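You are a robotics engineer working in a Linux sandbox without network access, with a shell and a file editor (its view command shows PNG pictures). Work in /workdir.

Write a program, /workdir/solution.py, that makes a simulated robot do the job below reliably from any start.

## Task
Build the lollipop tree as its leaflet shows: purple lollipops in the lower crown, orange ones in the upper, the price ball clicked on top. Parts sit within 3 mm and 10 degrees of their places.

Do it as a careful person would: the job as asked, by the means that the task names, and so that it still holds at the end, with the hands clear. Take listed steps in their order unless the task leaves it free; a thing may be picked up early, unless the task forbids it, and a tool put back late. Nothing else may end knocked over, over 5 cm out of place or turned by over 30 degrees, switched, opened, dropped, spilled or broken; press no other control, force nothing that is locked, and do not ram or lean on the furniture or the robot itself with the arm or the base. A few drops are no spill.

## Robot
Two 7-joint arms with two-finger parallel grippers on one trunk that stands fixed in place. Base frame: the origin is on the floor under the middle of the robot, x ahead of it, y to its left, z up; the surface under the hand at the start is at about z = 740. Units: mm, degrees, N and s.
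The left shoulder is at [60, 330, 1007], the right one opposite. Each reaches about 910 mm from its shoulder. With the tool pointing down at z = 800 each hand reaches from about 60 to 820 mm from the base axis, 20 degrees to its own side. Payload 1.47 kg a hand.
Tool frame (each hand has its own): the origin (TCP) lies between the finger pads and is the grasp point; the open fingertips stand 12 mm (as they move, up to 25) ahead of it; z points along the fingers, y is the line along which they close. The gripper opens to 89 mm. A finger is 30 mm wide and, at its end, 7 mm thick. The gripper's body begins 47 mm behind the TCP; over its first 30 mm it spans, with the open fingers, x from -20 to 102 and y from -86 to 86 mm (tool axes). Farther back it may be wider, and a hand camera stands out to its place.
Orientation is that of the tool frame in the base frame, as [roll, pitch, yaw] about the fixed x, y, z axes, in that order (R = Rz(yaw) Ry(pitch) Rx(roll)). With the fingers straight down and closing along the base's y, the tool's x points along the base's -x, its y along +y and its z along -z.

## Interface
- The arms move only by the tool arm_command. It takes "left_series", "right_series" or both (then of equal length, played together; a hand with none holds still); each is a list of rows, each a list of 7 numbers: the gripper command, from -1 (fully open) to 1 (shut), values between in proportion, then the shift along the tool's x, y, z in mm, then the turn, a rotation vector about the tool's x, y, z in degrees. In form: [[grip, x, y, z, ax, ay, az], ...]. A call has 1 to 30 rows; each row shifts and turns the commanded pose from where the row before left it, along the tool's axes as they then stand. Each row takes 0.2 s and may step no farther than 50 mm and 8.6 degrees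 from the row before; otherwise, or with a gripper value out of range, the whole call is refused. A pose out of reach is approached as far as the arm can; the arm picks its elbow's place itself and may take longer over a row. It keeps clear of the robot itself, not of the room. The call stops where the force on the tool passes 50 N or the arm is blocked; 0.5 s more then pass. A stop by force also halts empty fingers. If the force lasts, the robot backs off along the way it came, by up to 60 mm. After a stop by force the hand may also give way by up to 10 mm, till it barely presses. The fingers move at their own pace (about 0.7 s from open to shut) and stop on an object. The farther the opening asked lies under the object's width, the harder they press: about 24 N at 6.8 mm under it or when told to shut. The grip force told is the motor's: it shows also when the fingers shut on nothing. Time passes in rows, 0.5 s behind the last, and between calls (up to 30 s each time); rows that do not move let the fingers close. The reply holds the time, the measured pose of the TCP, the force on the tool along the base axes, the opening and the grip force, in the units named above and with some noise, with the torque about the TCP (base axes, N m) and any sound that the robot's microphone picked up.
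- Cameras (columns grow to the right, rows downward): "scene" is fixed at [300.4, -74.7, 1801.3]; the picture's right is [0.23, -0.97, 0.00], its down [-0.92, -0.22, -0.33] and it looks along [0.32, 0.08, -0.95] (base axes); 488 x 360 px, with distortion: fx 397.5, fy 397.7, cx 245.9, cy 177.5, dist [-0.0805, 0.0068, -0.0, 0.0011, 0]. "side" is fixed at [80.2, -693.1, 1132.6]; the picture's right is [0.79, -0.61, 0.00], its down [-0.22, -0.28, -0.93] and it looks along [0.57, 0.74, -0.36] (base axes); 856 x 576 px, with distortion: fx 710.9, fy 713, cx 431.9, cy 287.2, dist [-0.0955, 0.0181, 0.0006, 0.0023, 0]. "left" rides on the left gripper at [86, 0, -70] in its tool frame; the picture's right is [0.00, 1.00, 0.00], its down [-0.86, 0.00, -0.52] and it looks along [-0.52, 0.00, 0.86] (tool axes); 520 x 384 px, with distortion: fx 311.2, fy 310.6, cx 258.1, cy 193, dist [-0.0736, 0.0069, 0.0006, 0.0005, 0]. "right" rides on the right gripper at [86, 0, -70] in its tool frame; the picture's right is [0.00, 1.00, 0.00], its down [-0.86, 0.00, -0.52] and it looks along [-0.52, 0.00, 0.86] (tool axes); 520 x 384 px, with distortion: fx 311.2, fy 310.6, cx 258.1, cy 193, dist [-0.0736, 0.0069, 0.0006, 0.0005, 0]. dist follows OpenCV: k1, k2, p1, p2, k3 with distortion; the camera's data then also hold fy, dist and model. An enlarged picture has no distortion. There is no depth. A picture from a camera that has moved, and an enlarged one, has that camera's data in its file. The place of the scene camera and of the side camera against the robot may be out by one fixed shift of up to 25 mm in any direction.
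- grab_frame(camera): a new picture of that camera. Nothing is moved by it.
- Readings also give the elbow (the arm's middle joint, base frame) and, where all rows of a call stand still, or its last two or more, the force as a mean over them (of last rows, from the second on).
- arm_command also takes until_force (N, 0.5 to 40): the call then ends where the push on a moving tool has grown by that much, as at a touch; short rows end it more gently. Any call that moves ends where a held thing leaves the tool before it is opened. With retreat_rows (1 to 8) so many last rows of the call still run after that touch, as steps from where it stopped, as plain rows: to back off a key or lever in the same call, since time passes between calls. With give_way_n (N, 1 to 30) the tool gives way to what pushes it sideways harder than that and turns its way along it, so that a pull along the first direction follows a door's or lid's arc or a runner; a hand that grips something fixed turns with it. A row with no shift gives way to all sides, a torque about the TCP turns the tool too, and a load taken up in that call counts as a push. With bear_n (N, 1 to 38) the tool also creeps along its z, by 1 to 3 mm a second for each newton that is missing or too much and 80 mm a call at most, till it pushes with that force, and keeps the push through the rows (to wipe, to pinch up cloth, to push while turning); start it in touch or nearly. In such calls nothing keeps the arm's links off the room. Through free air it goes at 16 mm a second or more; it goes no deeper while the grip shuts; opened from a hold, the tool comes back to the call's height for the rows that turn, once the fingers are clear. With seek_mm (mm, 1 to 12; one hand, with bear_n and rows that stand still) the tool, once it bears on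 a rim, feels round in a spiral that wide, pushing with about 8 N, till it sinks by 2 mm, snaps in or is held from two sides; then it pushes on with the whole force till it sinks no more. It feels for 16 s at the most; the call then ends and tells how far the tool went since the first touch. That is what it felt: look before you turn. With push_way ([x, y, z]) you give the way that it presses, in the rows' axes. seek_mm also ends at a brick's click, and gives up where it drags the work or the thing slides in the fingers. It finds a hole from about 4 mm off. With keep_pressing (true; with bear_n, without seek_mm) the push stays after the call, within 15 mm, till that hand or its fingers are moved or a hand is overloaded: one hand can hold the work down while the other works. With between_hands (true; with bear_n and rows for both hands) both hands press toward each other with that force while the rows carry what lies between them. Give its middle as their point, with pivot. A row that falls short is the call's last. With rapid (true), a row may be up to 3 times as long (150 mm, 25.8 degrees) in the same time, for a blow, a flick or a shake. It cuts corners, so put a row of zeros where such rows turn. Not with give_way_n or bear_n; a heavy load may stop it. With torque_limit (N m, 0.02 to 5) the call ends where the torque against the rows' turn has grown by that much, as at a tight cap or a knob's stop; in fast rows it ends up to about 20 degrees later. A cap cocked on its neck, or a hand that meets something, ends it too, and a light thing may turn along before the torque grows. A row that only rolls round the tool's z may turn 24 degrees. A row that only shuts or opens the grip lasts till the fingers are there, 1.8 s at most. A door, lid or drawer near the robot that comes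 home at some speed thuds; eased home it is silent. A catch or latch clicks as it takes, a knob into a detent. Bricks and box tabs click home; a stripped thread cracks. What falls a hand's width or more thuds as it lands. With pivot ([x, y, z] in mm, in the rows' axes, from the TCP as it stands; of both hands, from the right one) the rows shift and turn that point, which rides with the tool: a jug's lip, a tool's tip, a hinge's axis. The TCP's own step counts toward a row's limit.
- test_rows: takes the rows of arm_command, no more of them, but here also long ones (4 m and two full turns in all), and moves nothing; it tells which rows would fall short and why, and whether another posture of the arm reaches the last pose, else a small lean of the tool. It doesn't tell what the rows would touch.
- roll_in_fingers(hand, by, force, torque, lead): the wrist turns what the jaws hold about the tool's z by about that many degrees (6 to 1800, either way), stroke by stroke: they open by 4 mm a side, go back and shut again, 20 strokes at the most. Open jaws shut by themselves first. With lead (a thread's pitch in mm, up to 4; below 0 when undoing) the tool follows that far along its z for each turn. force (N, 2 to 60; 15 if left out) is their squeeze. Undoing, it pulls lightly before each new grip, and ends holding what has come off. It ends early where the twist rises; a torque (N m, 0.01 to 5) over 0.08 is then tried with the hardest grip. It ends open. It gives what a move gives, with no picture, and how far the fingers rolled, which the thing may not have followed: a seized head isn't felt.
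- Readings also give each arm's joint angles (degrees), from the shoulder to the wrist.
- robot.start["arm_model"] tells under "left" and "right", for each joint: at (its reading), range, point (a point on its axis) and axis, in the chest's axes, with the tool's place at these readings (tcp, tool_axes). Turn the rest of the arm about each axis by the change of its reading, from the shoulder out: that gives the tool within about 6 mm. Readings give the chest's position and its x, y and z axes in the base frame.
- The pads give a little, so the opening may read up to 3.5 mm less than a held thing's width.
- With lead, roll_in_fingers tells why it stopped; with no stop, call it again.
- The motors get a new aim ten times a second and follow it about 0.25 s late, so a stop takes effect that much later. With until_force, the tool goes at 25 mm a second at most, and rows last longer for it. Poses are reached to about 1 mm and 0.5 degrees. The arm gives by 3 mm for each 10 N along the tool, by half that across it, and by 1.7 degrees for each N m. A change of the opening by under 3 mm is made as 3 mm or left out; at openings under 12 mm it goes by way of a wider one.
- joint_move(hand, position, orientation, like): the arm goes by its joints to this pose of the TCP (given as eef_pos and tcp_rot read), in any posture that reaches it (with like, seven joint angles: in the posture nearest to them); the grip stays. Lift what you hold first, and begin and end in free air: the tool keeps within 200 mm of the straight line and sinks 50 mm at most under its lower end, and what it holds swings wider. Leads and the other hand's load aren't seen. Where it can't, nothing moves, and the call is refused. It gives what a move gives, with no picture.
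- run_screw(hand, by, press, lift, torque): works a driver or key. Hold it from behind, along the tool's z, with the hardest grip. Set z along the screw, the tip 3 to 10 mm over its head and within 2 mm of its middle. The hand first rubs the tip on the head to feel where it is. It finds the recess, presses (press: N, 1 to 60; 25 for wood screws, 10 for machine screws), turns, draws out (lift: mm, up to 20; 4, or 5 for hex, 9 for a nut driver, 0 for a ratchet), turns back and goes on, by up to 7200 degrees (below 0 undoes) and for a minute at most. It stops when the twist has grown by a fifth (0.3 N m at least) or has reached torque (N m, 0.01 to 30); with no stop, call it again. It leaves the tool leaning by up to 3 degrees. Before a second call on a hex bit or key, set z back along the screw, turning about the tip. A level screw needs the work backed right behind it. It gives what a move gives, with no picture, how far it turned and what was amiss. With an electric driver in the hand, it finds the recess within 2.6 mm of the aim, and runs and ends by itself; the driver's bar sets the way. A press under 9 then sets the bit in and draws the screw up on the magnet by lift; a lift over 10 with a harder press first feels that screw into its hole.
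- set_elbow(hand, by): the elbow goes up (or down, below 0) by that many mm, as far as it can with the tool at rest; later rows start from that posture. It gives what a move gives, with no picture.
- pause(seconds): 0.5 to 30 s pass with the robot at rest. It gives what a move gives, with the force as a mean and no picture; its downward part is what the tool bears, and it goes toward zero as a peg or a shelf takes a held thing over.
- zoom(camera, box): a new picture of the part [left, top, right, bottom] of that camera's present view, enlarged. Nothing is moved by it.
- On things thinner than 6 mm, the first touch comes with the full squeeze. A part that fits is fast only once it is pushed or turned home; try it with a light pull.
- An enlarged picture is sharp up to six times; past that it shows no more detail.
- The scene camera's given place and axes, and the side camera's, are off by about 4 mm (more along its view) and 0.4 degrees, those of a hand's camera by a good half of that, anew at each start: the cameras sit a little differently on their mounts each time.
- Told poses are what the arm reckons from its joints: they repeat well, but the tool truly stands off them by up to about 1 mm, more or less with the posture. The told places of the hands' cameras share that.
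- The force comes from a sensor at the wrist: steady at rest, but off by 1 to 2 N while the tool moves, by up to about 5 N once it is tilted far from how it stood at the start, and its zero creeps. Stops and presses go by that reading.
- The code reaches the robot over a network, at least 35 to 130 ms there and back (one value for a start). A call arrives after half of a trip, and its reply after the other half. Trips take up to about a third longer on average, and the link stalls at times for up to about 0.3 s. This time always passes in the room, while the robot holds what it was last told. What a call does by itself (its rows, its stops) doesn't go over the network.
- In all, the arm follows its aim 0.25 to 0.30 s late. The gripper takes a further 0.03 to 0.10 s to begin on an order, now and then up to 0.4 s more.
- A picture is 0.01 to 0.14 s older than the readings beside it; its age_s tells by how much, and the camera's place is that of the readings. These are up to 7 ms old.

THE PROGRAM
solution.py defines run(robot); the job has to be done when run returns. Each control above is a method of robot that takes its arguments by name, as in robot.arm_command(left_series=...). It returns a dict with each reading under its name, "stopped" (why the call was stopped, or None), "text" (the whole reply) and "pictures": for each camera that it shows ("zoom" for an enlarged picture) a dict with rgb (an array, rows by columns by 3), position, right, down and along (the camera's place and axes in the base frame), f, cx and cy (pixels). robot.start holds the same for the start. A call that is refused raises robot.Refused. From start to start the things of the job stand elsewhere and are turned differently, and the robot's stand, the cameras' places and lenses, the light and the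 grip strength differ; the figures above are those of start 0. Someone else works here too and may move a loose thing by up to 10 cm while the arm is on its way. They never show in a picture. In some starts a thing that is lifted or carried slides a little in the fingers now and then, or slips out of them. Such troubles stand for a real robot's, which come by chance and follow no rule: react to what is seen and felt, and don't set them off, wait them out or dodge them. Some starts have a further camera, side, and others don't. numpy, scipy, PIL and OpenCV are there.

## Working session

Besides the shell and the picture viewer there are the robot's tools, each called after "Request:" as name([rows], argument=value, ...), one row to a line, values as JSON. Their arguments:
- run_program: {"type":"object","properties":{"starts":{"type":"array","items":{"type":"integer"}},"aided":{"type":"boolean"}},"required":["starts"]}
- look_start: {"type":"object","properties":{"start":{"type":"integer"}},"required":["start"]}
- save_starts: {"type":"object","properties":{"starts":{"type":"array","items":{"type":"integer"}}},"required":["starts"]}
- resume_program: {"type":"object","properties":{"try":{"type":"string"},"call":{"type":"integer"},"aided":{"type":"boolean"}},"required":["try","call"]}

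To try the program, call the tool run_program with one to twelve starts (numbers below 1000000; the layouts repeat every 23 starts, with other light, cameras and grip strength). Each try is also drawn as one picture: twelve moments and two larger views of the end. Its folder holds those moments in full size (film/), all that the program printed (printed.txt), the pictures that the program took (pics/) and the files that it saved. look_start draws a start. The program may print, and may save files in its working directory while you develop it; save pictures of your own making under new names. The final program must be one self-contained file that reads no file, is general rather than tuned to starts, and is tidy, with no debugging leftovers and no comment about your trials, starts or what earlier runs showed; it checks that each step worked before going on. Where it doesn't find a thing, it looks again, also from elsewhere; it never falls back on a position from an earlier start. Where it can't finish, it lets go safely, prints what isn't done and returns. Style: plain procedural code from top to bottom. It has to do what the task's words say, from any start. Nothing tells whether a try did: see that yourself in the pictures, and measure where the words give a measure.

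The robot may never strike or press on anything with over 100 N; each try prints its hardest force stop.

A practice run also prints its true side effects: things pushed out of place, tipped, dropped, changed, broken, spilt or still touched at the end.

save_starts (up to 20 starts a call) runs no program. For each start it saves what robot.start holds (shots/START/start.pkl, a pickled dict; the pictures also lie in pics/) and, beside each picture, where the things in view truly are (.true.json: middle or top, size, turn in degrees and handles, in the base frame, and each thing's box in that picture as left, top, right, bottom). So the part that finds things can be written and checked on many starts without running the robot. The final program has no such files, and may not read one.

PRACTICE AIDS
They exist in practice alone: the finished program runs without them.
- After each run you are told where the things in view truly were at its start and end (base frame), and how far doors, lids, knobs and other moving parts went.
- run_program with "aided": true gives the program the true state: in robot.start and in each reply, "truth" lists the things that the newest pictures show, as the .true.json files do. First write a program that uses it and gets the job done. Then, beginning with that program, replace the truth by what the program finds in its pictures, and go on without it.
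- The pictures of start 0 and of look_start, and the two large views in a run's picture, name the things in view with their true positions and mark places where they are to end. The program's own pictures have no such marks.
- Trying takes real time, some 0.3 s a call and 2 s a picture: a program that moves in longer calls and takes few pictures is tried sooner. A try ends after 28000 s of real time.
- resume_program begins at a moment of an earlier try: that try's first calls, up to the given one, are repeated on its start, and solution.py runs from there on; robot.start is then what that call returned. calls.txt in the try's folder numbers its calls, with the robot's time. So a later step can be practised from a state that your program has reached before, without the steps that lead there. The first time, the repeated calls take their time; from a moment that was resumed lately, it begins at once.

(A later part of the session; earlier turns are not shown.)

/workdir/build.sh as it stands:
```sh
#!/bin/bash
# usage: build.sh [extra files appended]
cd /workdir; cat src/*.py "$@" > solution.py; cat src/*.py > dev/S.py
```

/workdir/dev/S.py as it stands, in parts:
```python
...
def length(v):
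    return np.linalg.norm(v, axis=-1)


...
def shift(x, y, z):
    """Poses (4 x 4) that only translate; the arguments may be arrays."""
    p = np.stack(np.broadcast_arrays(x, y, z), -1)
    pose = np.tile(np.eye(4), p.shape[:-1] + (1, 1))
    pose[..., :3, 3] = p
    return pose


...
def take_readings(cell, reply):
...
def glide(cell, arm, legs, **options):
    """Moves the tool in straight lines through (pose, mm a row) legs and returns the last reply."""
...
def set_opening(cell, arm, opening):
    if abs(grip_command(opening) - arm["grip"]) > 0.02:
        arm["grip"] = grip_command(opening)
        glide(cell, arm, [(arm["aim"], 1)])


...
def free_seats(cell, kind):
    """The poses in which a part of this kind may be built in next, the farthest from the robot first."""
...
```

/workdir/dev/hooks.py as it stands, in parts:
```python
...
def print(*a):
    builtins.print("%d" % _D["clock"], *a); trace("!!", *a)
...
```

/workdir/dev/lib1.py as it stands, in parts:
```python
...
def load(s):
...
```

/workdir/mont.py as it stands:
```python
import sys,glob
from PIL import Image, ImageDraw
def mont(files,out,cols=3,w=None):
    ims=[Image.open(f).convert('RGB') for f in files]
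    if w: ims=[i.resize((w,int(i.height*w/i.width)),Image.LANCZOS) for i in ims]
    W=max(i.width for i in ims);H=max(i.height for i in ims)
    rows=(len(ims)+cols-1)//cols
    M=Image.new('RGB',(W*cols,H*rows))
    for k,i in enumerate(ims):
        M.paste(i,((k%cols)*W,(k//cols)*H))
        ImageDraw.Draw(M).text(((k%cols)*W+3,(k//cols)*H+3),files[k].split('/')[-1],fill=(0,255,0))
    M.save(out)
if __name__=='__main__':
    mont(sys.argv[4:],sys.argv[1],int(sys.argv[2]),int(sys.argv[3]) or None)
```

```bash
cd /workdir && awk -F/ '$1>=200' runs/009_start2/trace.txt | cut -c1-170 | head -150; cat runs/009_start2/printed.txt | cut -c1-200 | head -20
```

```text
203/134 lay 2.12 [328.2 40.0 740.0]
213/140 confirm narrow crown 0.84 [-0.3 -0.1 -0.1] #45
213/140 PLAN narrow crown l c4.4 at [327  39] w12/24 a-4 sk-0 o[-34.  34.] roll0
217/142 confirm narrow crown 0.83 [-0.1 0.1 -0.1] #46
217/142 pick l c1.4 at [327  39] w12/24 a-4 sk-0 o[-34.  34.] roll0
229/148 hold 0.33 [1.2 0.1 -0.1] 0.09 #47
229/149 hold 0.33 [1.2 0.1 -0.1] 0.09 #48
229/150 hold 0.37 [-11.9 9.9 -12.3] 26.28 #49
229/150 seat 0.00 [30.9 21.2 -2.2 89.5 5.2 69.7 -99.0]
233/152 hold 0.43 [0.3 -0.2 0.1] 0.15 #50
233/153 hold 0.43 [0.3 -0.2 0.1] 0.15 #51
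233/154 hold 0.43 [0.3 -0.2 0.1] 0.15 #52
233/155  anchor left 0.66 [0.6 -0.8 -0.0] 0.00 #53
233/156  anchor right 0.90 [1.3 -0.3 0.1] 0.00 #54
233/156  sight 0.46 [-0.2 0.2 0.6] 0.35 0.20 #55 #56
245/160 seat 0.01 [30.3 21.2 -1.6 89.4 5.1 69.8 -99.0]
249/162 hold 0.77 [-0.9 -0.1 3.0] 1.18 #57
249/163  anchor left 0.69 [0.7 -0.8 -0.0] 0.00 #58
249/164  anchor right 0.83 [1.3 -0.3 0.1] 0.00 #59
249/164  sight 0.73 [-1.8 -1.9 1.4] 4.85 1.35 #60 #61
251/166  anchor left 0.59 [0.6 -0.4 -0.0] 0.00 #62
251/167  anchor right 0.52 [0.7 -1.2 -0.4] 0.00 #63
251/167  sight 0.61 [-0.5 -0.8 0.3] 0.94 0.59 #64 #65
251/167  miss [0.3 0.9 78.6] 1.20
259/169   < arm_command stopped in row 30 (left hand): the force on the tool changed by as much as was asked; the commanded pose now lies on the row's line, as far along 
259/169  pushed [0.1 1.4 10.9] [-0.6 -3.4 0.8]
259/170  anchor left 0.17 [0.9 0.0 0.1] 0.00 #66
259/171  anchor right 0.32 [-1.8 0.9 0.1] 0.00 #67
259/171  seen [0.1 1.4 10.9]
262/175  TRUTH [572.0 61.0 853.0] 0 off in seat axes [3.2 0.6 9.9]
262/175 PLAN price ball l c1.0 at [ 381 -176] w35/47 a-7 sk-0 o[ 0. 10.] roll0
269/178 confirm price ball 0.96 [-1.1 0.3 0.1] #68
269/178 pick l c0.3 at [ 380 -176] w35/47 a-7 sk-0 o[ 0. 10.] roll-0
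282/184 hold 0.93 [0.7 -0.1 -0.0] 0.22 #69
282/184 seat 0.00 [28.1 15.1 -0.7 99.4 0.6 57.6 -3.0]
284/186 hold 0.97 [0.1 0.4 -0.0] 0.11 #70
284/187  anchor left 0.99 [0.3 -1.0 -0.0] 0.00 #71
284/188  anchor right 0.67 [1.4 -0.5 0.0] 0.00 #72
284/188  sight 0.97 [-0.5 1.1 -0.1] 0.12 0.12 #73 #74
287/190  anchor left 0.46 [-0.0 -0.7 -0.0] 0.00 #75
287/191  anchor right 0.54 [0.8 -1.5 -0.5] 0.00 #76
287/191  sight 0.97 [0.6 -0.8 0.4] 0.32 0.19 #77 #78
287/191  miss [1.4 -0.7 -10.9] 1.63
288/193  anchor left 0.45 [0.1 -1.0 -0.0] 0.00 #79
288/194  anchor right 0.59 [1.4 0.1 0.3] 0.00 #80
288/194  sight 0.98 [-0.0 -0.4 -0.3] 0.11 0.11 #81 #82
288/194  miss [-0.7 -0.2 -13.3] 0.80
295/196   < arm_command  {'heard': 'snap'}
295/196  pushed [2.1 -1.1 0.3] [-6.8 0.2 18.4]
295/197  anchor left 0.38 [-0.1 -0.8 -0.0] 0.00 #83
295/198  anchor right 0.07 [0.2 -0.1 -0.0] 0.00 #84
295/198  seen [2.1 -1.1 0.3]
299/202  TRUTH [575.0 60.0 906.0] 0 off in seat axes [0.1 -0.7 -0.0]
299/202 PLAN purple lollipop l c1.8 at [424 -42] w24/36 a-68 sk-0 o[ 8. 17.] roll-0
306/206 confirm purple lollipop 0.93 [-1.3 -0.2 -0.0] #85
306/206 pick l c1.5 at [423 -42] w24/36 a-68 sk-0 o[ 8. 17.] roll-0
316/212 hold 0.65 [1.2 0.6 -1.2] 0.24 #86
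316/213 hold 0.65 [1.2 0.6 -1.2] 0.24 #87
316/213 seat 0.27 [3.8 54.1 6.8 64.7 55.4 77.9 -78.0]
322/216 hold 0.71 [-2.4 -0.7 -1.4] 1.29 #88
322/217 hold 0.71 [-2.4 -0.7 -1.4] 1.29 #89
322/218  anchor left 0.72 [-0.7 -1.7 0.1] 0.44 #90
322/219  anchor right 0.76 [1.3 -0.2 -0.0] 0.35 #91
322/219  sight 0.64 [-0.3 2.0 -1.9] 0.28 0.15 #92 #93
324/221  anchor left 0.75 [-0.8 -1.7 0.1] 0.40 #94
324/222  anchor right 0.76 [0.9 -0.3 0.0] 0.30 #95
324/222  sight 0.72 [0.7 -0.9 1.2] 0.34 0.12 #96 #97
324/222  miss [-0.7 0.5 -49.2] 1.01
331/224   < arm_command stopped in row 25 (left hand): the force on the tool changed by as much as was asked; the commanded pose now lies on the row's line, as far along 
331/224  pushed [-0.2 -0.1 0.0] [1.0 -1.3 -0.1]
331/225  anchor left 0.76 [-1.2 -1.3 0.2] 0.09 #98
331/226  anchor right 0.75 [0.3 -0.2 0.0] 0.26 #99
331/226  sight 0.84 [0.3 0.3 -0.3] 0.43 0.40 #100 #101
331/226  seen [-0.5 -0.7 -0.1]
334/230  TRUTH [631.0 42.0 805.0] 39 off in seat axes [-1.8 -0.7 -0.1]
334/230 PLAN purple lollipop l c2.8 at [384 396] w24/36 a-68 sk-0 o[ 8. 17.] roll-0
339/233 confirm purple lollipop 0.97 [0.2 -0.4 -0.0] #102
339/233 pick l c2.1 at [384 396] w24/36 a-68 sk-0 o[ 8. 17.] roll-0
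350/239 hold 0.86 [1.6 0.3 -1.3] 0.25 #103
350/239 seat 0.94 [-2.3 29.5 -1.3 119.9 106.4 71.5 -117.0]
353/241 hold 0.56 [-0.6 0.1 -0.5] 0.68 #104
353/242 hold 0.56 [-5.0 0.0 5.7] 1.88 #105
353/243 hold 0.58 [-10.4 0.1 13.1] 3.61 #106
353/243 seat 0.94 [-12.2 29.1 7.5 121.3 106.2 71.0 -120.0]
355/245 hold 0.47 [0.8 -0.0 0.1] 0.53 #107
355/246 hold 0.49 [2.5 -0.1 -2.2] 0.73 #108
355/247 hold 0.49 [2.5 -0.1 -2.2] 0.73 #109
355/248  anchor left 0.77 [-1.4 -2.0 0.2] 0.39 #110
355/249  anchor right 0.75 [0.4 -0.1 0.0] 0.22 #111
355/249  sight 0.51 [-2.9 5.6 3.7] 1.67 0.66 #112 #113
367/253 seat 1.04 [7.5 30.1 -14.0 121.4 111.0 79.5 -117.0]
371/255 hold 0.49 [-0.7 0.0 -1.5] 0.59 #114
371/256 hold 0.51 [-2.6 0.1 1.9] 2.26 #115
371/257 hold 0.51 [-2.6 0.1 1.9] 2.26 #116
371/258  anchor left 0.69 [-1.5 -1.4 0.3] 0.52 #117
371/259  anchor right 0.76 [0.4 0.2 0.1] 0.20 #118
371/259  sight 0.48 [-1.5 -0.9 0.6] 1.69 0.13 #119 #120
383/263 seat 0.97 [-27.3 31.7 24.1 121.7 104.1 64.8 -123.0]
388/265 hold 0.47 [-0.5 0.2 -1.1] 3.13 #121
388/266 hold 0.49 [-0.9 -0.0 -0.8] 3.84 #122
388/267 hold 0.49 [-0.9 -0.0 -0.8] 3.84 #123
388/268  anchor left 0.68 [-1.8 -1.7 0.2] 0.61 #124
388/269  anchor right 0.75 [0.4 0.4 0.2] 0.26 #125
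388/269  sight 0.50 [-1.7 8.9 5.9] 1.34 0.15 #126 #127
410/274 lay 2.62 [271.0 135.0 752.6]
420/280 confirm purple lollipop 0.88 [0.7 8.7 -0.4] #128
420/280 PLAN purple lollipop l c2.8 at [367 201] w24/36 a-68 sk-0 o[ 8. 17.] roll-0
426/282 confirm purple lollipop 0.95 [-0.2 -0.3 0.0] #129
426/282 pick l c2.1 at [367 200] w24/36 a-68 sk-0 o[ 8. 17.] roll-0
435/288 hold 0.80 [1.5 -0.6 -1.7] 0.18 #130
435/288 seat 0.93 [-6.0 28.8 3.1 120.4 105.9 68.7 -117.0]
440/291 hold 0.53 [-0.8 0.2 -1.1] 0.39 #131
440/292 hold 0.55 [-6.0 0.0 6.3] 2.40 #132
440/293 hold 0.58 [-9.3 -0.1 10.7] 2.63 #133
440/293 seat 1.01 [5.0 29.1 -11.0 121.4 109.9 77.2 -117.0]
442/295 hold 0.46 [0.7 0.2 -0.8] 0.17 #134
442/296 hold 0.49 [-1.8 0.0 2.7] 0.87 #135
442/297 hold 0.49 [-1.8 0.0 2.7] 0.87 #136
442/298  anchor left 0.73 [-1.5 -1.8 0.3] 0.44 #137
442/299  anchor right 0.76 [0.7 0.0 0.1] 0.31 #138
442/299  sight 0.48 [-0.9 -0.9 0.2] 1.32 0.36 #139 #140
455/303 seat 1.04 [7.1 29.8 -14.0 121.5 110.8 79.7 -117.0]
460/305 hold 0.50 [-1.5 -0.0 -3.6] 0.98 #141
460/306 hold 0.55 [-2.9 0.1 -1.7] 0.30 #142
460/307 hold 0.55 [-2.9 0.1 -1.7] 0.30 #143
460/308  anchor left 0.65 [-1.9 -1.7 0.3] 0.44 #144
460/309  anchor right 0.76 [0.1 -0.2 -0.0] 0.26 #145
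460/309  sight 0.55 [-0.9 -0.3 0.3] 1.51 0.14 #146 #147
473/313 seat 0.92 [-19.0 29.7 15.1 120.7 104.1 67.6 -120.0]
477/315 hold 0.53 [-0.1 0.2 -2.5] 1.87 #148
477/316 hold 0.53 [-3.7 -0.0 2.5] 0.51 #149
477/317 hold 0.53 [-3.7 -0.0 2.5] 0.51 #150
477/318  anchor left 0.70 [-1.8 -1.3 0.3] 0.45 #151
477/319  anchor right 0.76 [0.2 -0.2 0.0] 0.26 #152
477/319  sight 0.51 [-0.3 -1.5 0.6] 1.25 0.76 #153 #154
495/324 lay 2.65 [366.2 204.8 752.6]
504/330 confirm purple lollipop 0.87 [-5.7 11.3 0.3] #155
504/330 PLAN purple lollipop l c3.4 at [596 193] w24/30 a60 sk-0 o[-8. 17.] roll-0
507/332 confirm purple lollipop 0.96 [-0.3 -0.5 -0.0] #156
507/332 pick l c5.8 at [595 192] w24/30 a60 sk-0 o[-8. 17.] roll-0
517/338 hold 0.78 [0.8 0.7 -0.3] 0.15 #157
517/338 seat 1.71 [8.6 18.9 -5.2 124.2 107.6 49.5 78.0]
522/341 hold 0.42 [0.8 -0.3 -0.5] 1.17 #158
522/342 hold 0.50 [-6.1 -1.5 5.4] 1.40 #159
522/343 hold 0.50 [-6.1 -1.5 5.4] 1.40 #160
522/343 seat 1.37 [-18.4 18.0 26.4 125.7 108.2 35.3 75.0]
524/345 hold 0.51 [0.1 -0.7 0.1] 0.67 #161
524/346 hold 0.51 [0.1 -0.7 0.1] 0.67 #162
524/347 hold 0.52 [-4.5 -1.1 4.2] 2.61 #163
524/348  anchor left 0.50 [-1.8 -1.4 0.1] 0.31 #164
679 a move was refused: it found no way there; nothing moved
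679 a move was refused: it found no way there; nothing moved
679 a move was refused: it found no way there; nothing moved
679 a move was refused: it found no way there; nothing moved
679 a move was refused: it found no way there; nothing moved
679 a move was refused: it found no way there; nothing moved
679 a move was refused: it found no way there; nothing moved
679 a move was refused: it found no way there; nothing moved
679 a move was refused: it found no way there; nothing moved
679 a move was refused: it found no way there; nothing moved
679 a move was refused: it found no way there; nothing moved
679 a move was refused: it found no way there; nothing moved
679 a move was refused: it found no way there; nothing moved
679 a move was refused: it found no way there; nothing moved
684 left: ['purple lollipop', 'purple lollipop', 'purple lollipop', 'orange lollipop', 'orange lollipop', 'orange lollipop', 'orange lollipop', 'orange lollipop']
```

View /workdir/runs/009_start2/film.png

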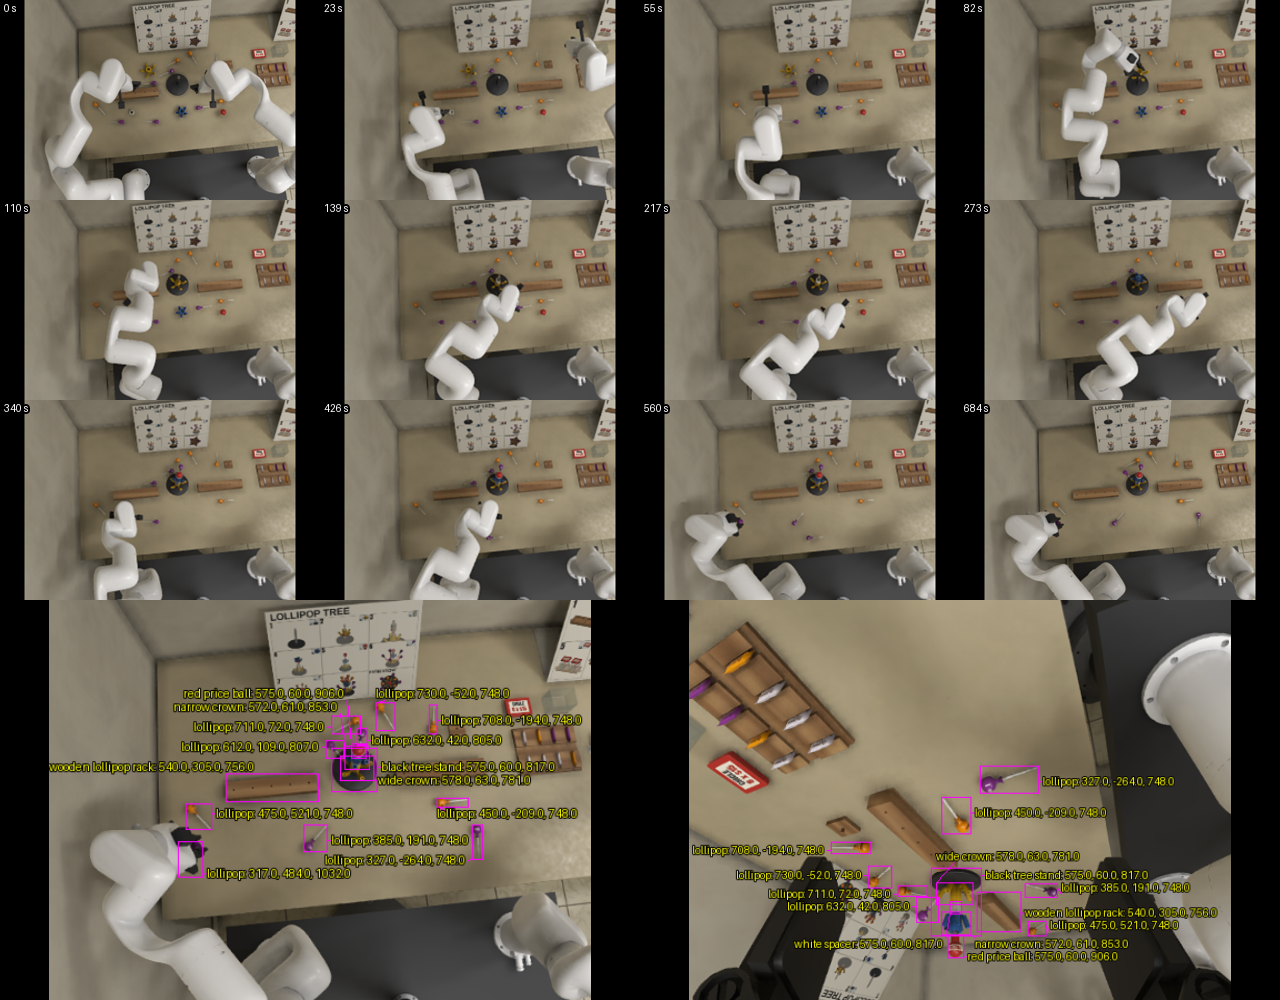

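```bash
cd /workdir && d=runs/009_start2/dbg; python3 mont.py /tmp/o.png 3 520 $d/86.jpg $d/88.jpg $d/96.jpg $d/104.jpg $d/106.jpg $d/112.jpg $d/113.jpg $d/158.jpg $d/100.jpg; echo ok
```

```text
ok
```

View /tmp/o.png

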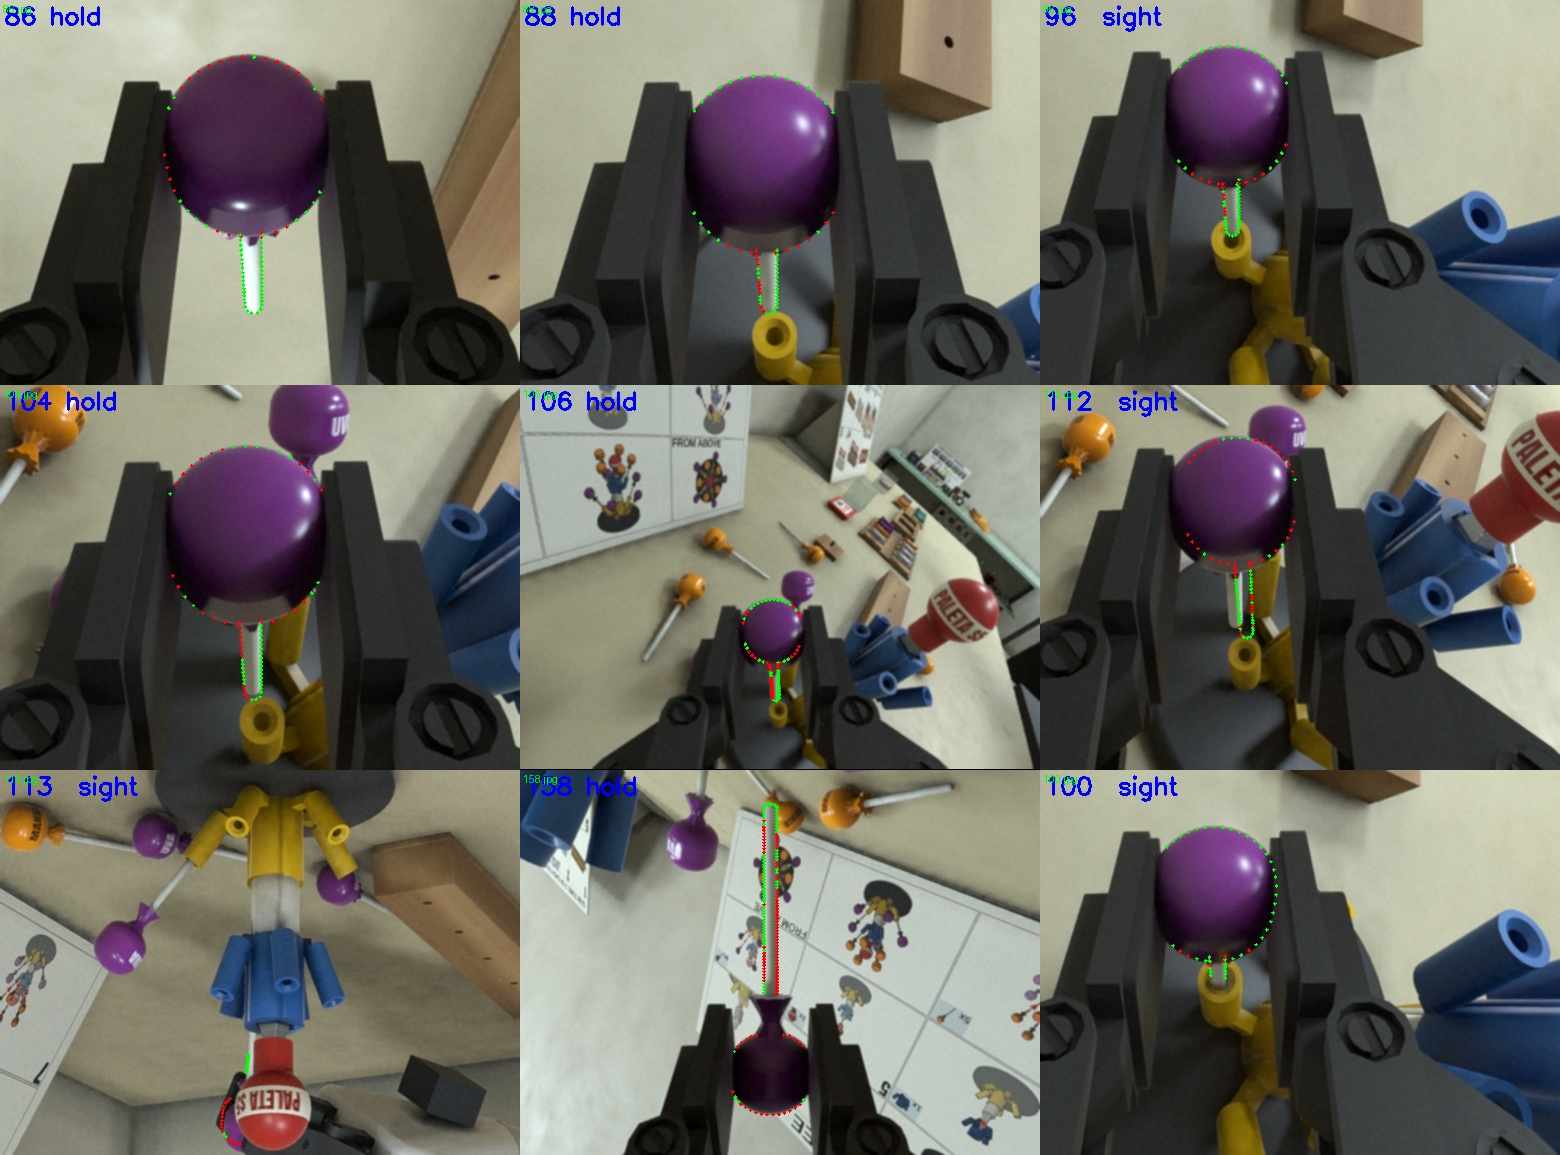

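```bash
cd /workdir && d=runs/009_start2/dbg; python3 mont.py /tmp/o.png 3 520 $d/47.jpg $d/50.jpg $d/64.jpg $d/65.jpg $d/66.jpg $d/67.jpg $d/79.jpg $d/80.jpg $d/54.jpg; awk -F/ '$1>=524' runs/009_start2/trace.txt | grep -v anchor | cut -c1-120 | awk 'NR>8' | head -42; nproc; free -g | head -2; df -h /workdir | tail -1
```

```text
536/359  sight 0.32 [-1.3 -0.4 -0.4] 0.39 0.28 #173 #174
546/363 seat 1.37 [-8.5 18.7 11.7 127.0 109.6 47.4 72.0]
548/365 hold 0.59 [2.3 -0.3 -0.5] 1.18 #175
548/366 hold 0.59 [2.3 -0.3 -0.5] 1.18 #176
548/367 hold 0.59 [2.3 -0.3 -0.5] 1.18 #177
548/369  sight 0.28 [0.0 -0.4 0.6] 0.71 0.09 #180 #181
569/375 lay 2.63 [366.0 -260.0 752.6]
579/381 confirm purple lollipop 0.84 [-4.7 -6.9 -0.0] #182
579/381 PLAN purple lollipop r c5.9 at [271 143] w24/36 a-68 sk-0 o[ 8. 17.] roll-0
593/388 confirm purple lollipop 0.90 [-0.3 0.3 0.0] #183
593/388 pick r c2.2 at [271 143] w24/36 a-68 sk-0 o[ 8. 17.] roll-0
604/394 hold 0.68 [0.6 0.3 -1.5] 0.23 #184
604/395 hold 0.68 [0.6 0.3 -1.5] 0.23 #185
604/395 seat 1.29 [60.6 67.0 -11.6 43.8 -51.4 74.9 66.0]
608/397 hold 0.49 [1.6 0.3 -0.5] 0.25 #186
608/398 hold 0.63 [-3.2 0.5 6.7] 5.53 #187
608/400  sight 0.50 [0.3 -0.3 0.0] 0.68 0.13 #190 #191
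619/406 seat 0.84 [63.4 61.4 -14.5 55.7 -56.0 68.4 72.0]
625/410 hold 0.55 [-0.8 0.2 -0.5] 0.67 #192
625/411 hold 0.63 [-0.8 0.1 -0.7] 4.28 #193
625/413  sight 0.52 [0.7 -0.2 -0.0] 0.28 0.28 #196 #197
636/418 seat 0.47 [64.2 61.0 -18.5 54.7 -46.8 65.9 66.0]
642/422 hold 0.46 [0.1 -0.1 0.3] 0.28 #198
642/423 hold 0.55 [0.6 -0.2 -0.4] 1.62 #199
642/424 hold 0.72 [-6.0 0.1 8.7] 4.18 #200
642/424 seat 0.33 [58.7 52.5 -6.9 66.4 -62.1 61.1 72.0]
644/426 hold 0.53 [0.2 0.4 -0.6] 1.74 #201
644/427 hold 0.58 [-0.3 0.1 -0.8] 3.11 #202
644/428 hold 0.76 [1.3 -0.1 -2.4] 2.55 #203
644/430  sight 0.62 [3.0 -1.3 -1.6] 1.75 1.74 #206 #207
647/433  sight 0.71 [-2.3 1.2 2.3] 2.05 2.06 #210 #211
647/433  miss [3.9 0.2 -49.6] 4.44
648/436  sight 0.64 [0.5 -0.5 -0.1] 0.30 0.20 #214 #215
648/436  miss [-1.1 0.7 -50.7] 1.35
655/438   < arm_command stopped in row 25 (right hand): the force on the tool changed by as much as was asked; the comma
655/438  pushed [0.6 0.0 1.3] [-0.4 0.3 1.2]
655/440  sight 0.77 [-1.1 0.4 -0.3] 0.20 0.17 #218 #219
655/440  seen [1.4 -0.3 0.8]
658/444  TRUTH [612.0 109.0 807.0] 39 off in seat axes [-1.4 -1.5 3.1]
658/444 PLAN purple lollipop l c5.2 at [662  81] w24/30 a82 sk20 o[ 8. 19.] roll-8
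669/450 confirm purple lollipop 0.93 [-0.6 0.1 0.0] #220
669/450 pick l c8.5 at [661  81] w24/30 a82 sk20 o[ 8. 19.] roll-8
2
               total        used        free      shared  buff/cache   available
Mem:               3           0           3           0           0           3
/dev/vda        252G  2.1G   80G   3% /
```

View /tmp/o.png

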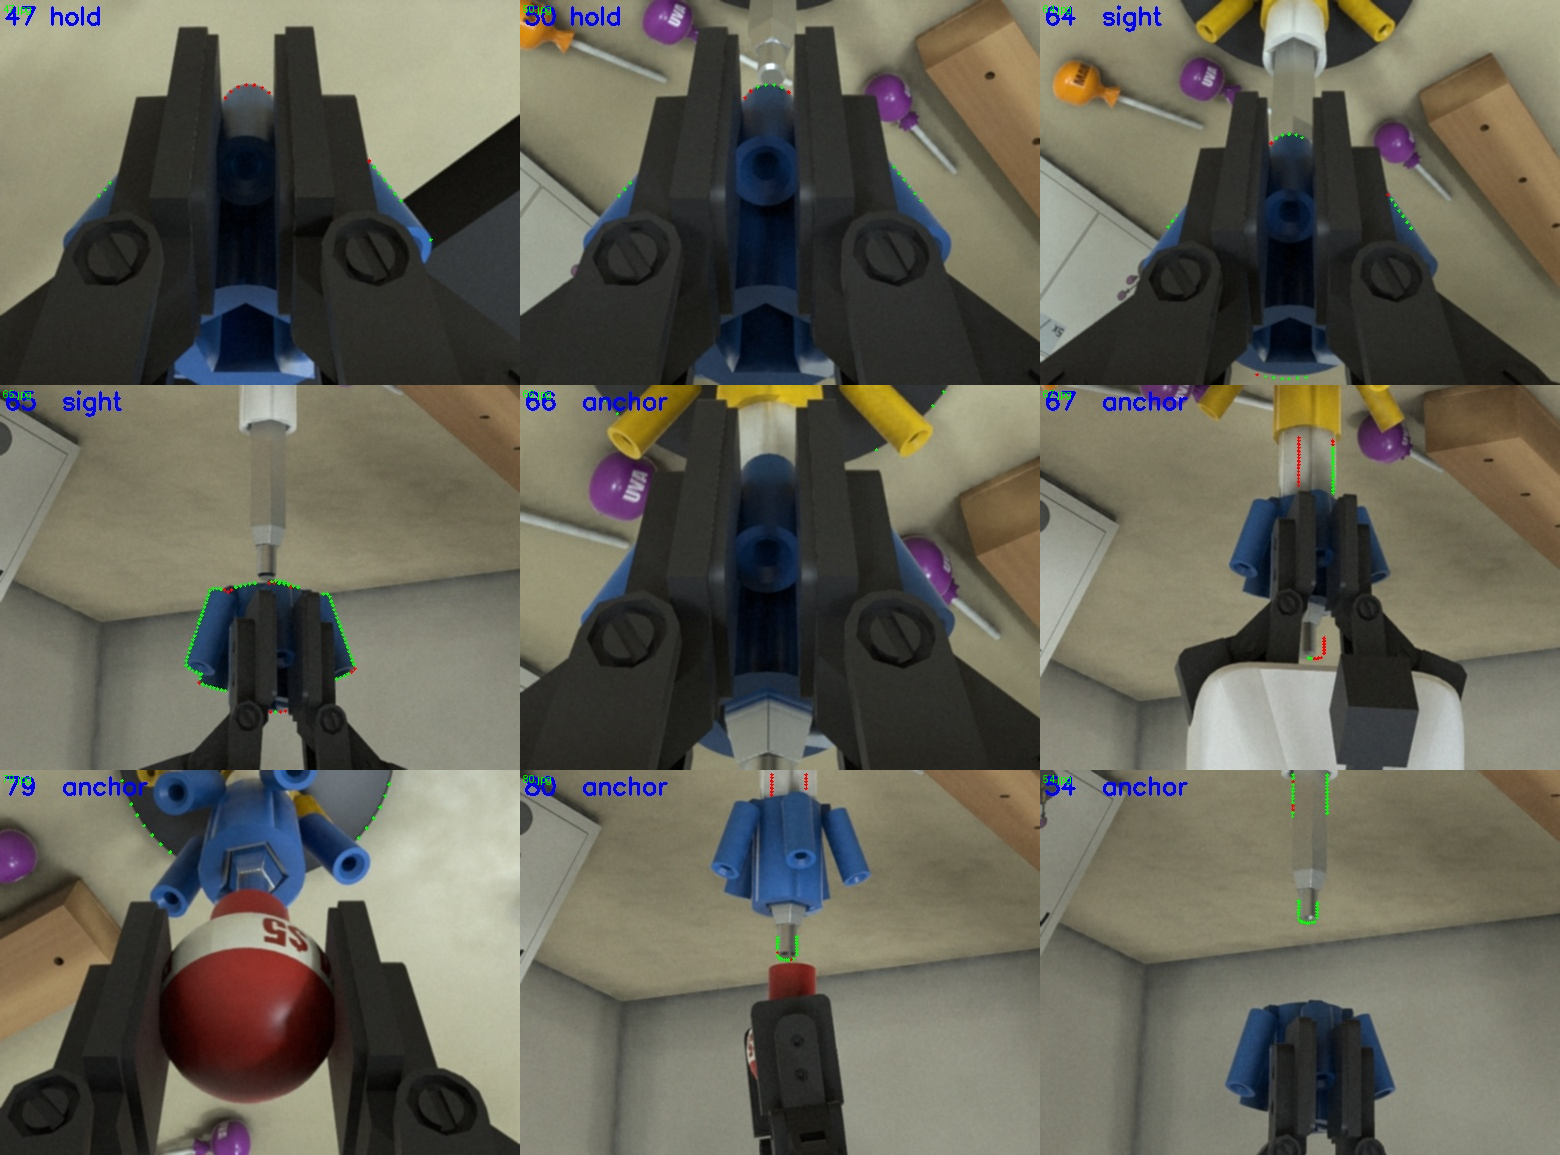

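```bash
cd /workdir && sed -n 221,226p runs/009_start2/calls.txt | cut -c1-150; python3 - <<'E'
import sys,pickle; sys.path.insert(0,'dev')
from S import *
c=pickle.load(open('runs/009_start2/dbg/cell202.pkl','rb'))
s=free_seats(c,'purple lollipop')[0]; print(s[:3,2].tolist())
open('dev/x_depth.py','w').write('''

def run(robot):
    cell = {"robot": robot, "arms": {h: {"name": h, "grip": 1.0 if h=="left" else -1.0, "load": None} for h in ("left","right")}}
    take_readings(cell, robot.pause(seconds=0.5))
    arm = cell["arms"]["left"]; arm["aim"] = start = arm["tool"]
    ax = np.array(%s)
    def T():
        t=[t for t in robot.grab_frame(camera="right")["truth"] if ("lolli" in t["name"] and t["centre"][2]>790) or "stand" in t["name"]]
        return [(x["centre"],x.get("tilt")) for x in t]
    f0 = arm["force"]
    for far in [6,10,14,18,22,25,28,29,30,31,32,33,34,35,36,37,35,33,31,29,26,35]:
        glide(cell, arm, [(shift(*-far*ax) @ start, 1.0)])
        take_readings(cell, robot.pause(seconds=0.5))
        f = arm["force"]-f0
        print(far, "%%.1f" %% ((start[:3,3]-arm["tool"][:3,3])@ax), "F %%.1f side %%.1f" %% (f@ax, length(f-ax*(f@ax))), T() if far in (22,30,32,34,37,26) else "")
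        if f@ax>22: break
    set_opening(cell, arm, 38); print(T())
''' % s[:3,2].tolist())
E
./build.sh dev/x_depth.py; cat start0/pics/000_scene.true.json 2>/dev/null | head -c 600; ls shots/0 shots/0/pics
```

```text
221 324.8 s zoom
222 324.9 s zoom
223 325.8 s arm_command
224 331.7 s arm_command
225 331.8 s zoom
226 331.9 s zoom
[0.5445032675315636, -0.17520529108853286, 0.8202556294363562]
shots/0:
pics
start.pkl

shots/0/pics:
000_left.json
000_left.png
000_left.true.json
000_right.json
000_right.png
000_right.true.json
000_scene.json
000_scene.png
000_scene.true.json
000_side.json
000_side.png
000_side.true.json
```

Request:
resume_program(try="009_start2", call=223, aided=true)

```text
start 2: the program ran to its end; ended at 380 s after 53 calls; force stops 0; side effects: none; picture: runs/010_start2/film.png
truly, at the start (base frame, mm): black tree stand middle [575.0, 60.0, 817.0], turned -90.0 degrees; wide crown middle [673.0, 224.0, 761.0], turned 90.0 degrees; lollipop middle [596.0, 228.0, 748.0], turned 0.0 degrees; lollipop middle [388.0, 431.0, 748.0], turned -7.0 degrees; lollipop middle [371.0, 236.0, 748.0], turned -7.0 degrees; lollipop middle [651.0, 115.0, 748.0], turned 11.0 degrees; lollipop middle [426.0, -77.0, 748.0], turned -176.0 degrees; narrow crown middle [407.0, 52.0, 761.0], turned 61.0 degrees; lollipop middle [711.0, 72.0, 748.0], turned 21.0 degrees; lollipop middle [475.0, 521.0, 748.0], turned 129.0 degrees; lollipop middle [708.0, -194.0, 748.0], turned -103.0 degrees; lollipop middle [450.0, -209.0, 748.0], turned -178.0 degrees; lollipop middle [730.0, -52.0, 748.0], turned 115.0 degrees; white spacer middle [433.0, 336.0, 755.0], turned -8.0 degrees; red price ball middle [380.0, -176.0, 764.0], turned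 -129.0 degrees; wooden lollipop rack middle [540.0, -185.0, 756.0], turned -90.0 degrees
truly, at the end (base frame, mm): black tree stand middle [575.0, 60.0, 817.0], turned -90.0 degrees; wide crown middle [577.0, 63.0, 781.0], turned 55.0 degrees; lollipop middle [596.0, 228.0, 748.0], turned 0.0 degrees; lollipop middle [388.0, 431.0, 748.0], turned -7.0 degrees; lollipop middle [371.0, 236.0, 748.0], turned -7.0 degrees; lollipop middle [651.0, 115.0, 748.0], turned 11.0 degrees; lollipop middle [631.0, 43.0, 805.0], turned -9.0 degrees; narrow crown middle [572.0, 61.0, 853.0], turned -19.0 degrees; lollipop middle [711.0, 72.0, 748.0], turned 21.0 degrees; lollipop middle [475.0, 521.0, 748.0], turned 129.0 degrees; lollipop middle [708.0, -194.0, 748.0], turned -103.0 degrees; lollipop middle [450.0, -209.0, 748.0], turned -178.0 degrees; lollipop middle [730.0, -52.0, 748.0], turned 115.0 degrees; white spacer middle [574.0, 60.0, 817.0], turned -89.0 degrees; red price ball middle [575.0, 60.0, 906.0], turned -100.0 degrees; lollipop tree leaflet middle [894.0, 60.0, 873.0], turned -90.0 degrees
6 6.0 F 0.2 side 0.2 
10 9.2 F 0.1 side 0.5 
14 13.8 F 0.2 side 0.3 
18 17.8 F 0.2 side 0.2 
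22 21.6 F -0.0 side 0.2 [([575.0, 60.0, 817.0], 0), ([636.0, 41.0, 813.0], 35), ([894.0, 60.0, 873.0], 0)]
25 24.4 F -0.1 side 0.2 
28 27.5 F -0.0 side 0.3 
29 28.0 F 0.1 side 0.1 
30 29.7 F 0.2 side 0.3 [([575.0, 60.0, 817.0], 0), ([631.0, 43.0, 807.0], 35), ([894.0, 60.0, 873.0], 0)]
31 30.9 F 0.1 side 0.2 
32 31.4 F 3.2 side 0.6 [([575.0, 60.0, 817.0], 0), ([630.0, 43.0, 805.0], 35), ([894.0, 60.0, 873.0], 0)]
33 31.6 F 4.5 side 1.0 
34 31.7 F 5.5 side 1.6 [([575.0, 60.0, 817.0], 0), ([630.0, 43.0, 805.0], 35), ([894.0, 60.0, 873.0], 0)]
35 31.7 F 6.1 side 0.6 
36 31.7 F 7.1 side 0.9 
37 31.8 F 8.6 side 0.7 [([575.0, 60.0, 817.0], 0), ([629.0, 43.0, 805.0], 35), ([894.0, 60.0, 873.0], 0)]
35 31.8 F 7.1 side 0.9 
33 31.7 F 4.5 side 0.5 
31 31.6 F 1.2 side 0.5 
29 29.4 F 0.3 side 0.2 
26 26.7 F 0.3 side 0.2 [([575.0, 60.0, 817.0], 0), ([632.0, 42.0, 810.0], 35), ([894.0, 60.0, 873.0], 0)]
35 31.9 F 5.2 side 0.7 
[([575.0, 60.0, 817.0], 0), ([631.0, 43.0, 805.0], 39), ([894.0, 60.0, 873.0], 0)]
```

```bash
cd /workdir && sed -n 436,443p runs/009_start2/calls.txt | cut -c1-150; python3 - <<'E'
import sys,pickle; sys.path.insert(0,'dev')
from S import *
c=pickle.load(open('runs/009_start2/dbg/cell381.pkl','rb'))
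s=free_seats(c,'purple lollipop')[0]; print(s[:3,2].tolist(), s[:3,3])
open('dev/x_depth.py','w').write('''

def run(robot):
    cell = {"robot": robot, "arms": {h: {"name": h, "grip": 1.0 if h=="right" else -1.0, "load": None} for h in ("left","right")}}
    take_readings(cell, robot.pause(seconds=0.5))
    arm = cell["arms"]["right"]; arm["aim"] = start = arm["tool"]
    ax = np.array(%s)
    def T():
        t=[t for t in robot.grab_frame(camera="right")["truth"] if ("lollipop" == t["name"] and t["centre"][2]>790 and t["centre"][1]>90) or "wide" in t["name"]]
        return [(x["centre"],x.get("tilt")) for x in t]
    f0 = arm["force"]; print(T(), f0)
    for far in [-3,-1,1,2,3,4,5,6,8,10,3,0]:
        glide(cell, arm, [(shift(*-far*ax) @ start, 1.0)])
        take_readings(cell, robot.pause(seconds=0.5))
        f = arm["force"]-f0
        print(far, "%%.1f" %% ((start[:3,3]-arm["tool"][:3,3])@ax), "F %%.1f side %%.1f" %% (f@ax, length(f-ax*(f@ax))), T() if far in (-3,2,6,10,0) else "")
        if f@ax>22: break
    set_opening(cell, arm, 38); print(T())
''' % s[:3,2].tolist())
E
./build.sh dev/x_depth.py; python3 -c "
import json;d=json.load(open('/workdir/shots/0/pics/000_scene.true.json'));print(type(d)); L=d if isinstance(d,list) else d.get('things',d); print([t for t in L if t['name']=='lollipop'][0])"
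```

```text
436 649.0 s zoom
437 649.9 s arm_command
438 655.6 s arm_command
439 655.6 s zoom
440 655.8 s zoom
441 656.8 s arm_command
442 658.8 s arm_command
443 658.9 s grab_frame
[0.3338908763746097, 0.4653374916196659, 0.819742582501917] [621.02460405 124.46227265 834.72684517]
<class 'dict'>
{'name': 'lollipop', 'centre': [692.0, 186.0, 748.0], 'size': [25.0, 24.0, 95.0], 'yaw': 14.0, 'tilt': 83, 'foot_top_z': [730.0, 766.0], 'box': [169, 143, 202, 153]}
```

Request:
resume_program(try="009_start2", call=440, aided=true)

```text
start 2: the program ran to its end; ended at 687 s after 33 calls; force stops 0; side effects: none; picture: runs/011_start2/film.png
truly, at the start (base frame, mm): black tree stand middle [575.0, 60.0, 817.0], turned -90.0 degrees; wide crown middle [673.0, 224.0, 761.0], turned 90.0 degrees; lollipop middle [596.0, 228.0, 748.0], turned 0.0 degrees; lollipop middle [388.0, 431.0, 748.0], turned -7.0 degrees; lollipop middle [371.0, 236.0, 748.0], turned -7.0 degrees; lollipop middle [651.0, 115.0, 748.0], turned 11.0 degrees; lollipop middle [426.0, -77.0, 748.0], turned -176.0 degrees; narrow crown middle [407.0, 52.0, 761.0], turned 61.0 degrees; lollipop middle [711.0, 72.0, 748.0], turned 21.0 degrees; lollipop middle [475.0, 521.0, 748.0], turned 129.0 degrees; lollipop middle [708.0, -194.0, 748.0], turned -103.0 degrees; lollipop middle [450.0, -209.0, 748.0], turned -178.0 degrees; lollipop middle [730.0, -52.0, 748.0], turned 115.0 degrees; white spacer middle [433.0, 336.0, 755.0], turned -8.0 degrees; red price ball middle [380.0, -176.0, 764.0], turned -129.0 degrees; wooden lollipop rack middle [540.0, -185.0, 756.0], turned -90.0 degrees
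truly, at the end (base frame, mm): black tree stand middle [575.0, 60.0, 817.0], turned -90.0 degrees; wide crown middle [578.0, 63.0, 781.0], turned 53.0 degrees; lollipop middle [327.0, -251.0, 748.0], turned 92.0 degrees; lollipop middle [614.0, 111.0, 809.0], turned 142.0 degrees; lollipop middle [381.0, 191.0, 748.0], turned -131.0 degrees; lollipop middle [651.0, 115.0, 748.0], turned 11.0 degrees; lollipop middle [631.0, 40.0, 805.0], turned -4.0 degrees; narrow crown middle [572.0, 61.0, 853.0], turned -19.0 degrees; lollipop middle [711.0, 72.0, 748.0], turned 21.0 degrees; lollipop middle [475.0, 521.0, 748.0], turned 129.0 degrees; lollipop middle [708.0, -194.0, 748.0], turned -103.0 degrees; lollipop middle [450.0, -209.0, 748.0], turned -178.0 degrees; lollipop middle [730.0, -52.0, 748.0], turned 115.0 degrees; white spacer middle [575.0, 60.0, 817.0], turned -91.0 degrees; red price ball middle [575.0, 60.0, 906.0], turned -100.0 degrees; wooden lollipop rack middle [540.0, 305.0, 756.0], turned -90.0 degrees
[([578.0, 63.0, 781.0], 0), ([609.0, 113.0, 818.0], 33)] [-0.2  0.4  0.7]
-3 -2.9 F -0.3 side 0.8 [([578.0, 63.0, 781.0], 0), ([610.0, 114.0, 820.0], 33)]
-1 -1.6 F 1.0 side 0.8 
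1 -0.4 F 2.7 side 0.5 
2 -0.2 F 3.5 side 0.3 [([578.0, 63.0, 781.0], 1), ([609.0, 113.0, 818.0], 33)]
3 0.4 F 4.2 side 0.2 
4 1.0 F 5.5 side 0.8 
5 1.4 F 5.7 side 0.9 
6 1.7 F 6.1 side 0.6 [([578.0, 63.0, 781.0], 1), ([607.0, 113.0, 816.0], 33)]
8 2.3 F 7.4 side 1.1 
10 2.7 F 9.0 side 1.3 [([577.0, 63.0, 781.0], 1), ([607.0, 113.0, 816.0], 32)]
3 2.7 F -0.1 side 0.5 
0 -0.3 F 0.5 side 1.1 [([578.0, 63.0, 781.0], 0), ([609.0, 113.0, 818.0], 33)]
[([578.0, 63.0, 781.0], 0), ([614.0, 111.0, 809.0], 41)]
```

```bash
cd /workdir && d=runs/009_start2/dbg; python3 mont.py /tmp/o.png 3 520 $d/184.jpg $d/186.jpg $d/200.jpg $d/203.jpg $d/218.jpg $d/219.jpg; echo
```

```text
(no output)
```

View /tmp/o.png

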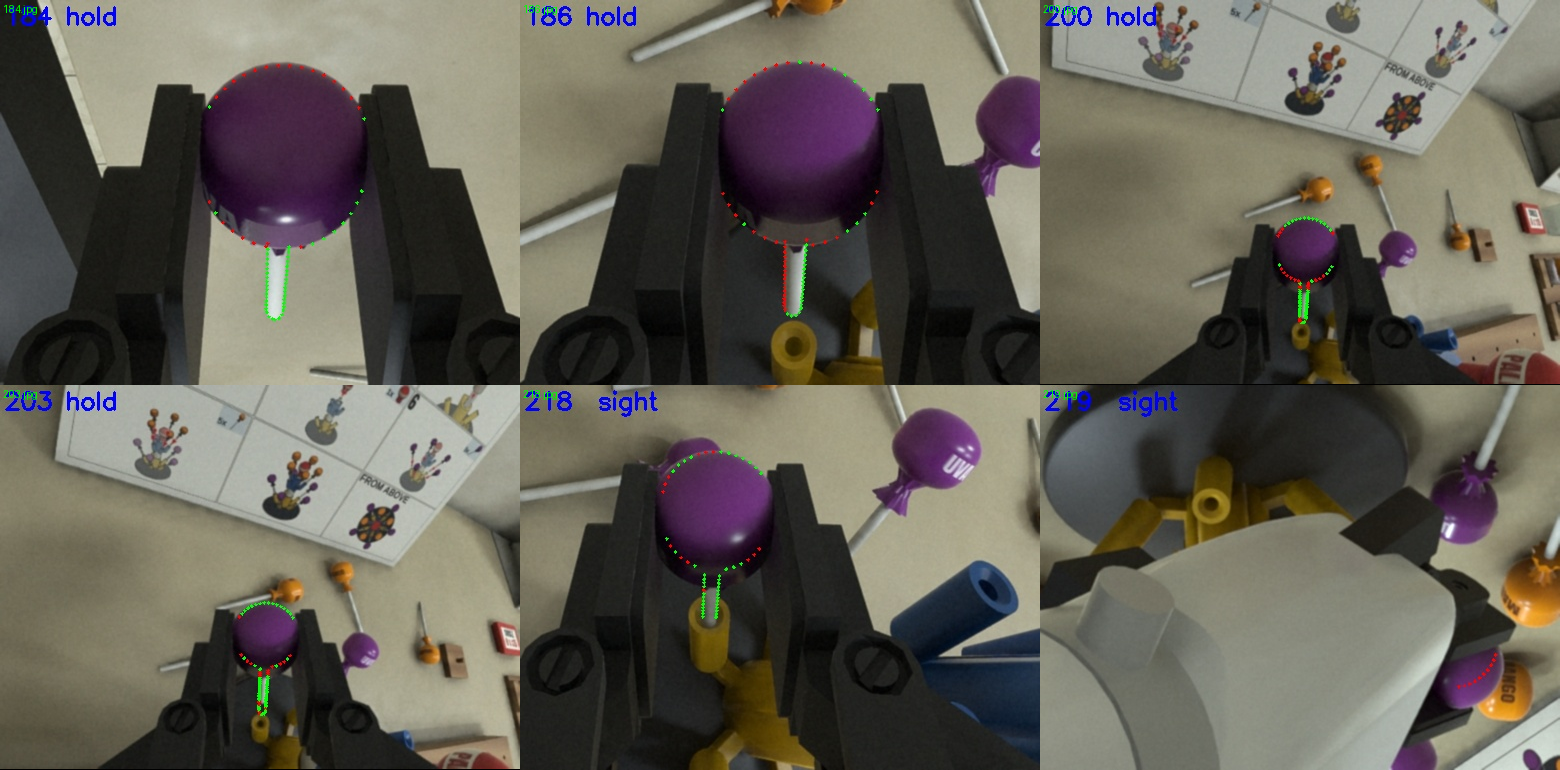

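```bash
cd /workdir && grep -n "^67[0-9]" runs/009_start2/trace.txt | cut -c1-140 | head -8; sed -n 455,462p runs/009_start2/calls.txt | cut -c1-200; ls runs/009_start2/pics | tail -3; python3 - <<'E'
import sys,pickle; sys.path.insert(0,'dev')
from S import *
np.set_printoptions(precision=1,suppress=True)
c=pickle.load(open('runs/009_start2/dbg/cell444.pkl','rb'))
for h,a in c['arms'].items(): print(h,a['home'],a['joints'],a['range'].T)
E
```

```text
272:679/456 hold 0.90 [0.3 0.3 0.5] 1.48 #221
273:679/456 seat 2.85 [63.5 24.9 -16.0 121.2 -127.0 48.2 -78.0]
274:679/456 !! a move was refused: it found no way there; nothing moved
275:679/456 seat 2.85 [63.5 24.9 -16.0 121.2 -127.0 48.2 -78.0]
276:679/456 !! a move was refused: it found no way there; nothing moved
277:679/456 seat 2.85 [63.5 24.9 -16.0 121.2 -127.0 48.2 -78.0]
278:679/456 !! a move was refused: it found no way there; nothing moved
279:679/456 seat 2.85 [63.5 24.9 -16.0 121.2 -127.0 48.2 -78.0]
455 679.9 s arm_command
456 679.9 s zoom
457 684.0 s joint_move
496_zoom.png
502_zoom.json
502_zoom.png
left [-34.3 -30.9  -4.2 130.3  17.4  85.4  75. ] [-34.1 -31.1  -4.4 130.5  17.3  85.2  75.2] [[-175. -116. -175.   -3. -175.  -95. -175.]
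 [ 175.  118.  175.  181.  175.  178.  175.]]
right [-53.8 -25.3  -3.5 124.9  15.4  91.1  57. ] [ 60.1  51.6  -9.1  69.8 -64.7  58.5  75.1] [[-175. -116. -175.   -3. -175.  -95. -175.]
 [ 175.  118.  175.  181.  175.  178.  175.]]
```

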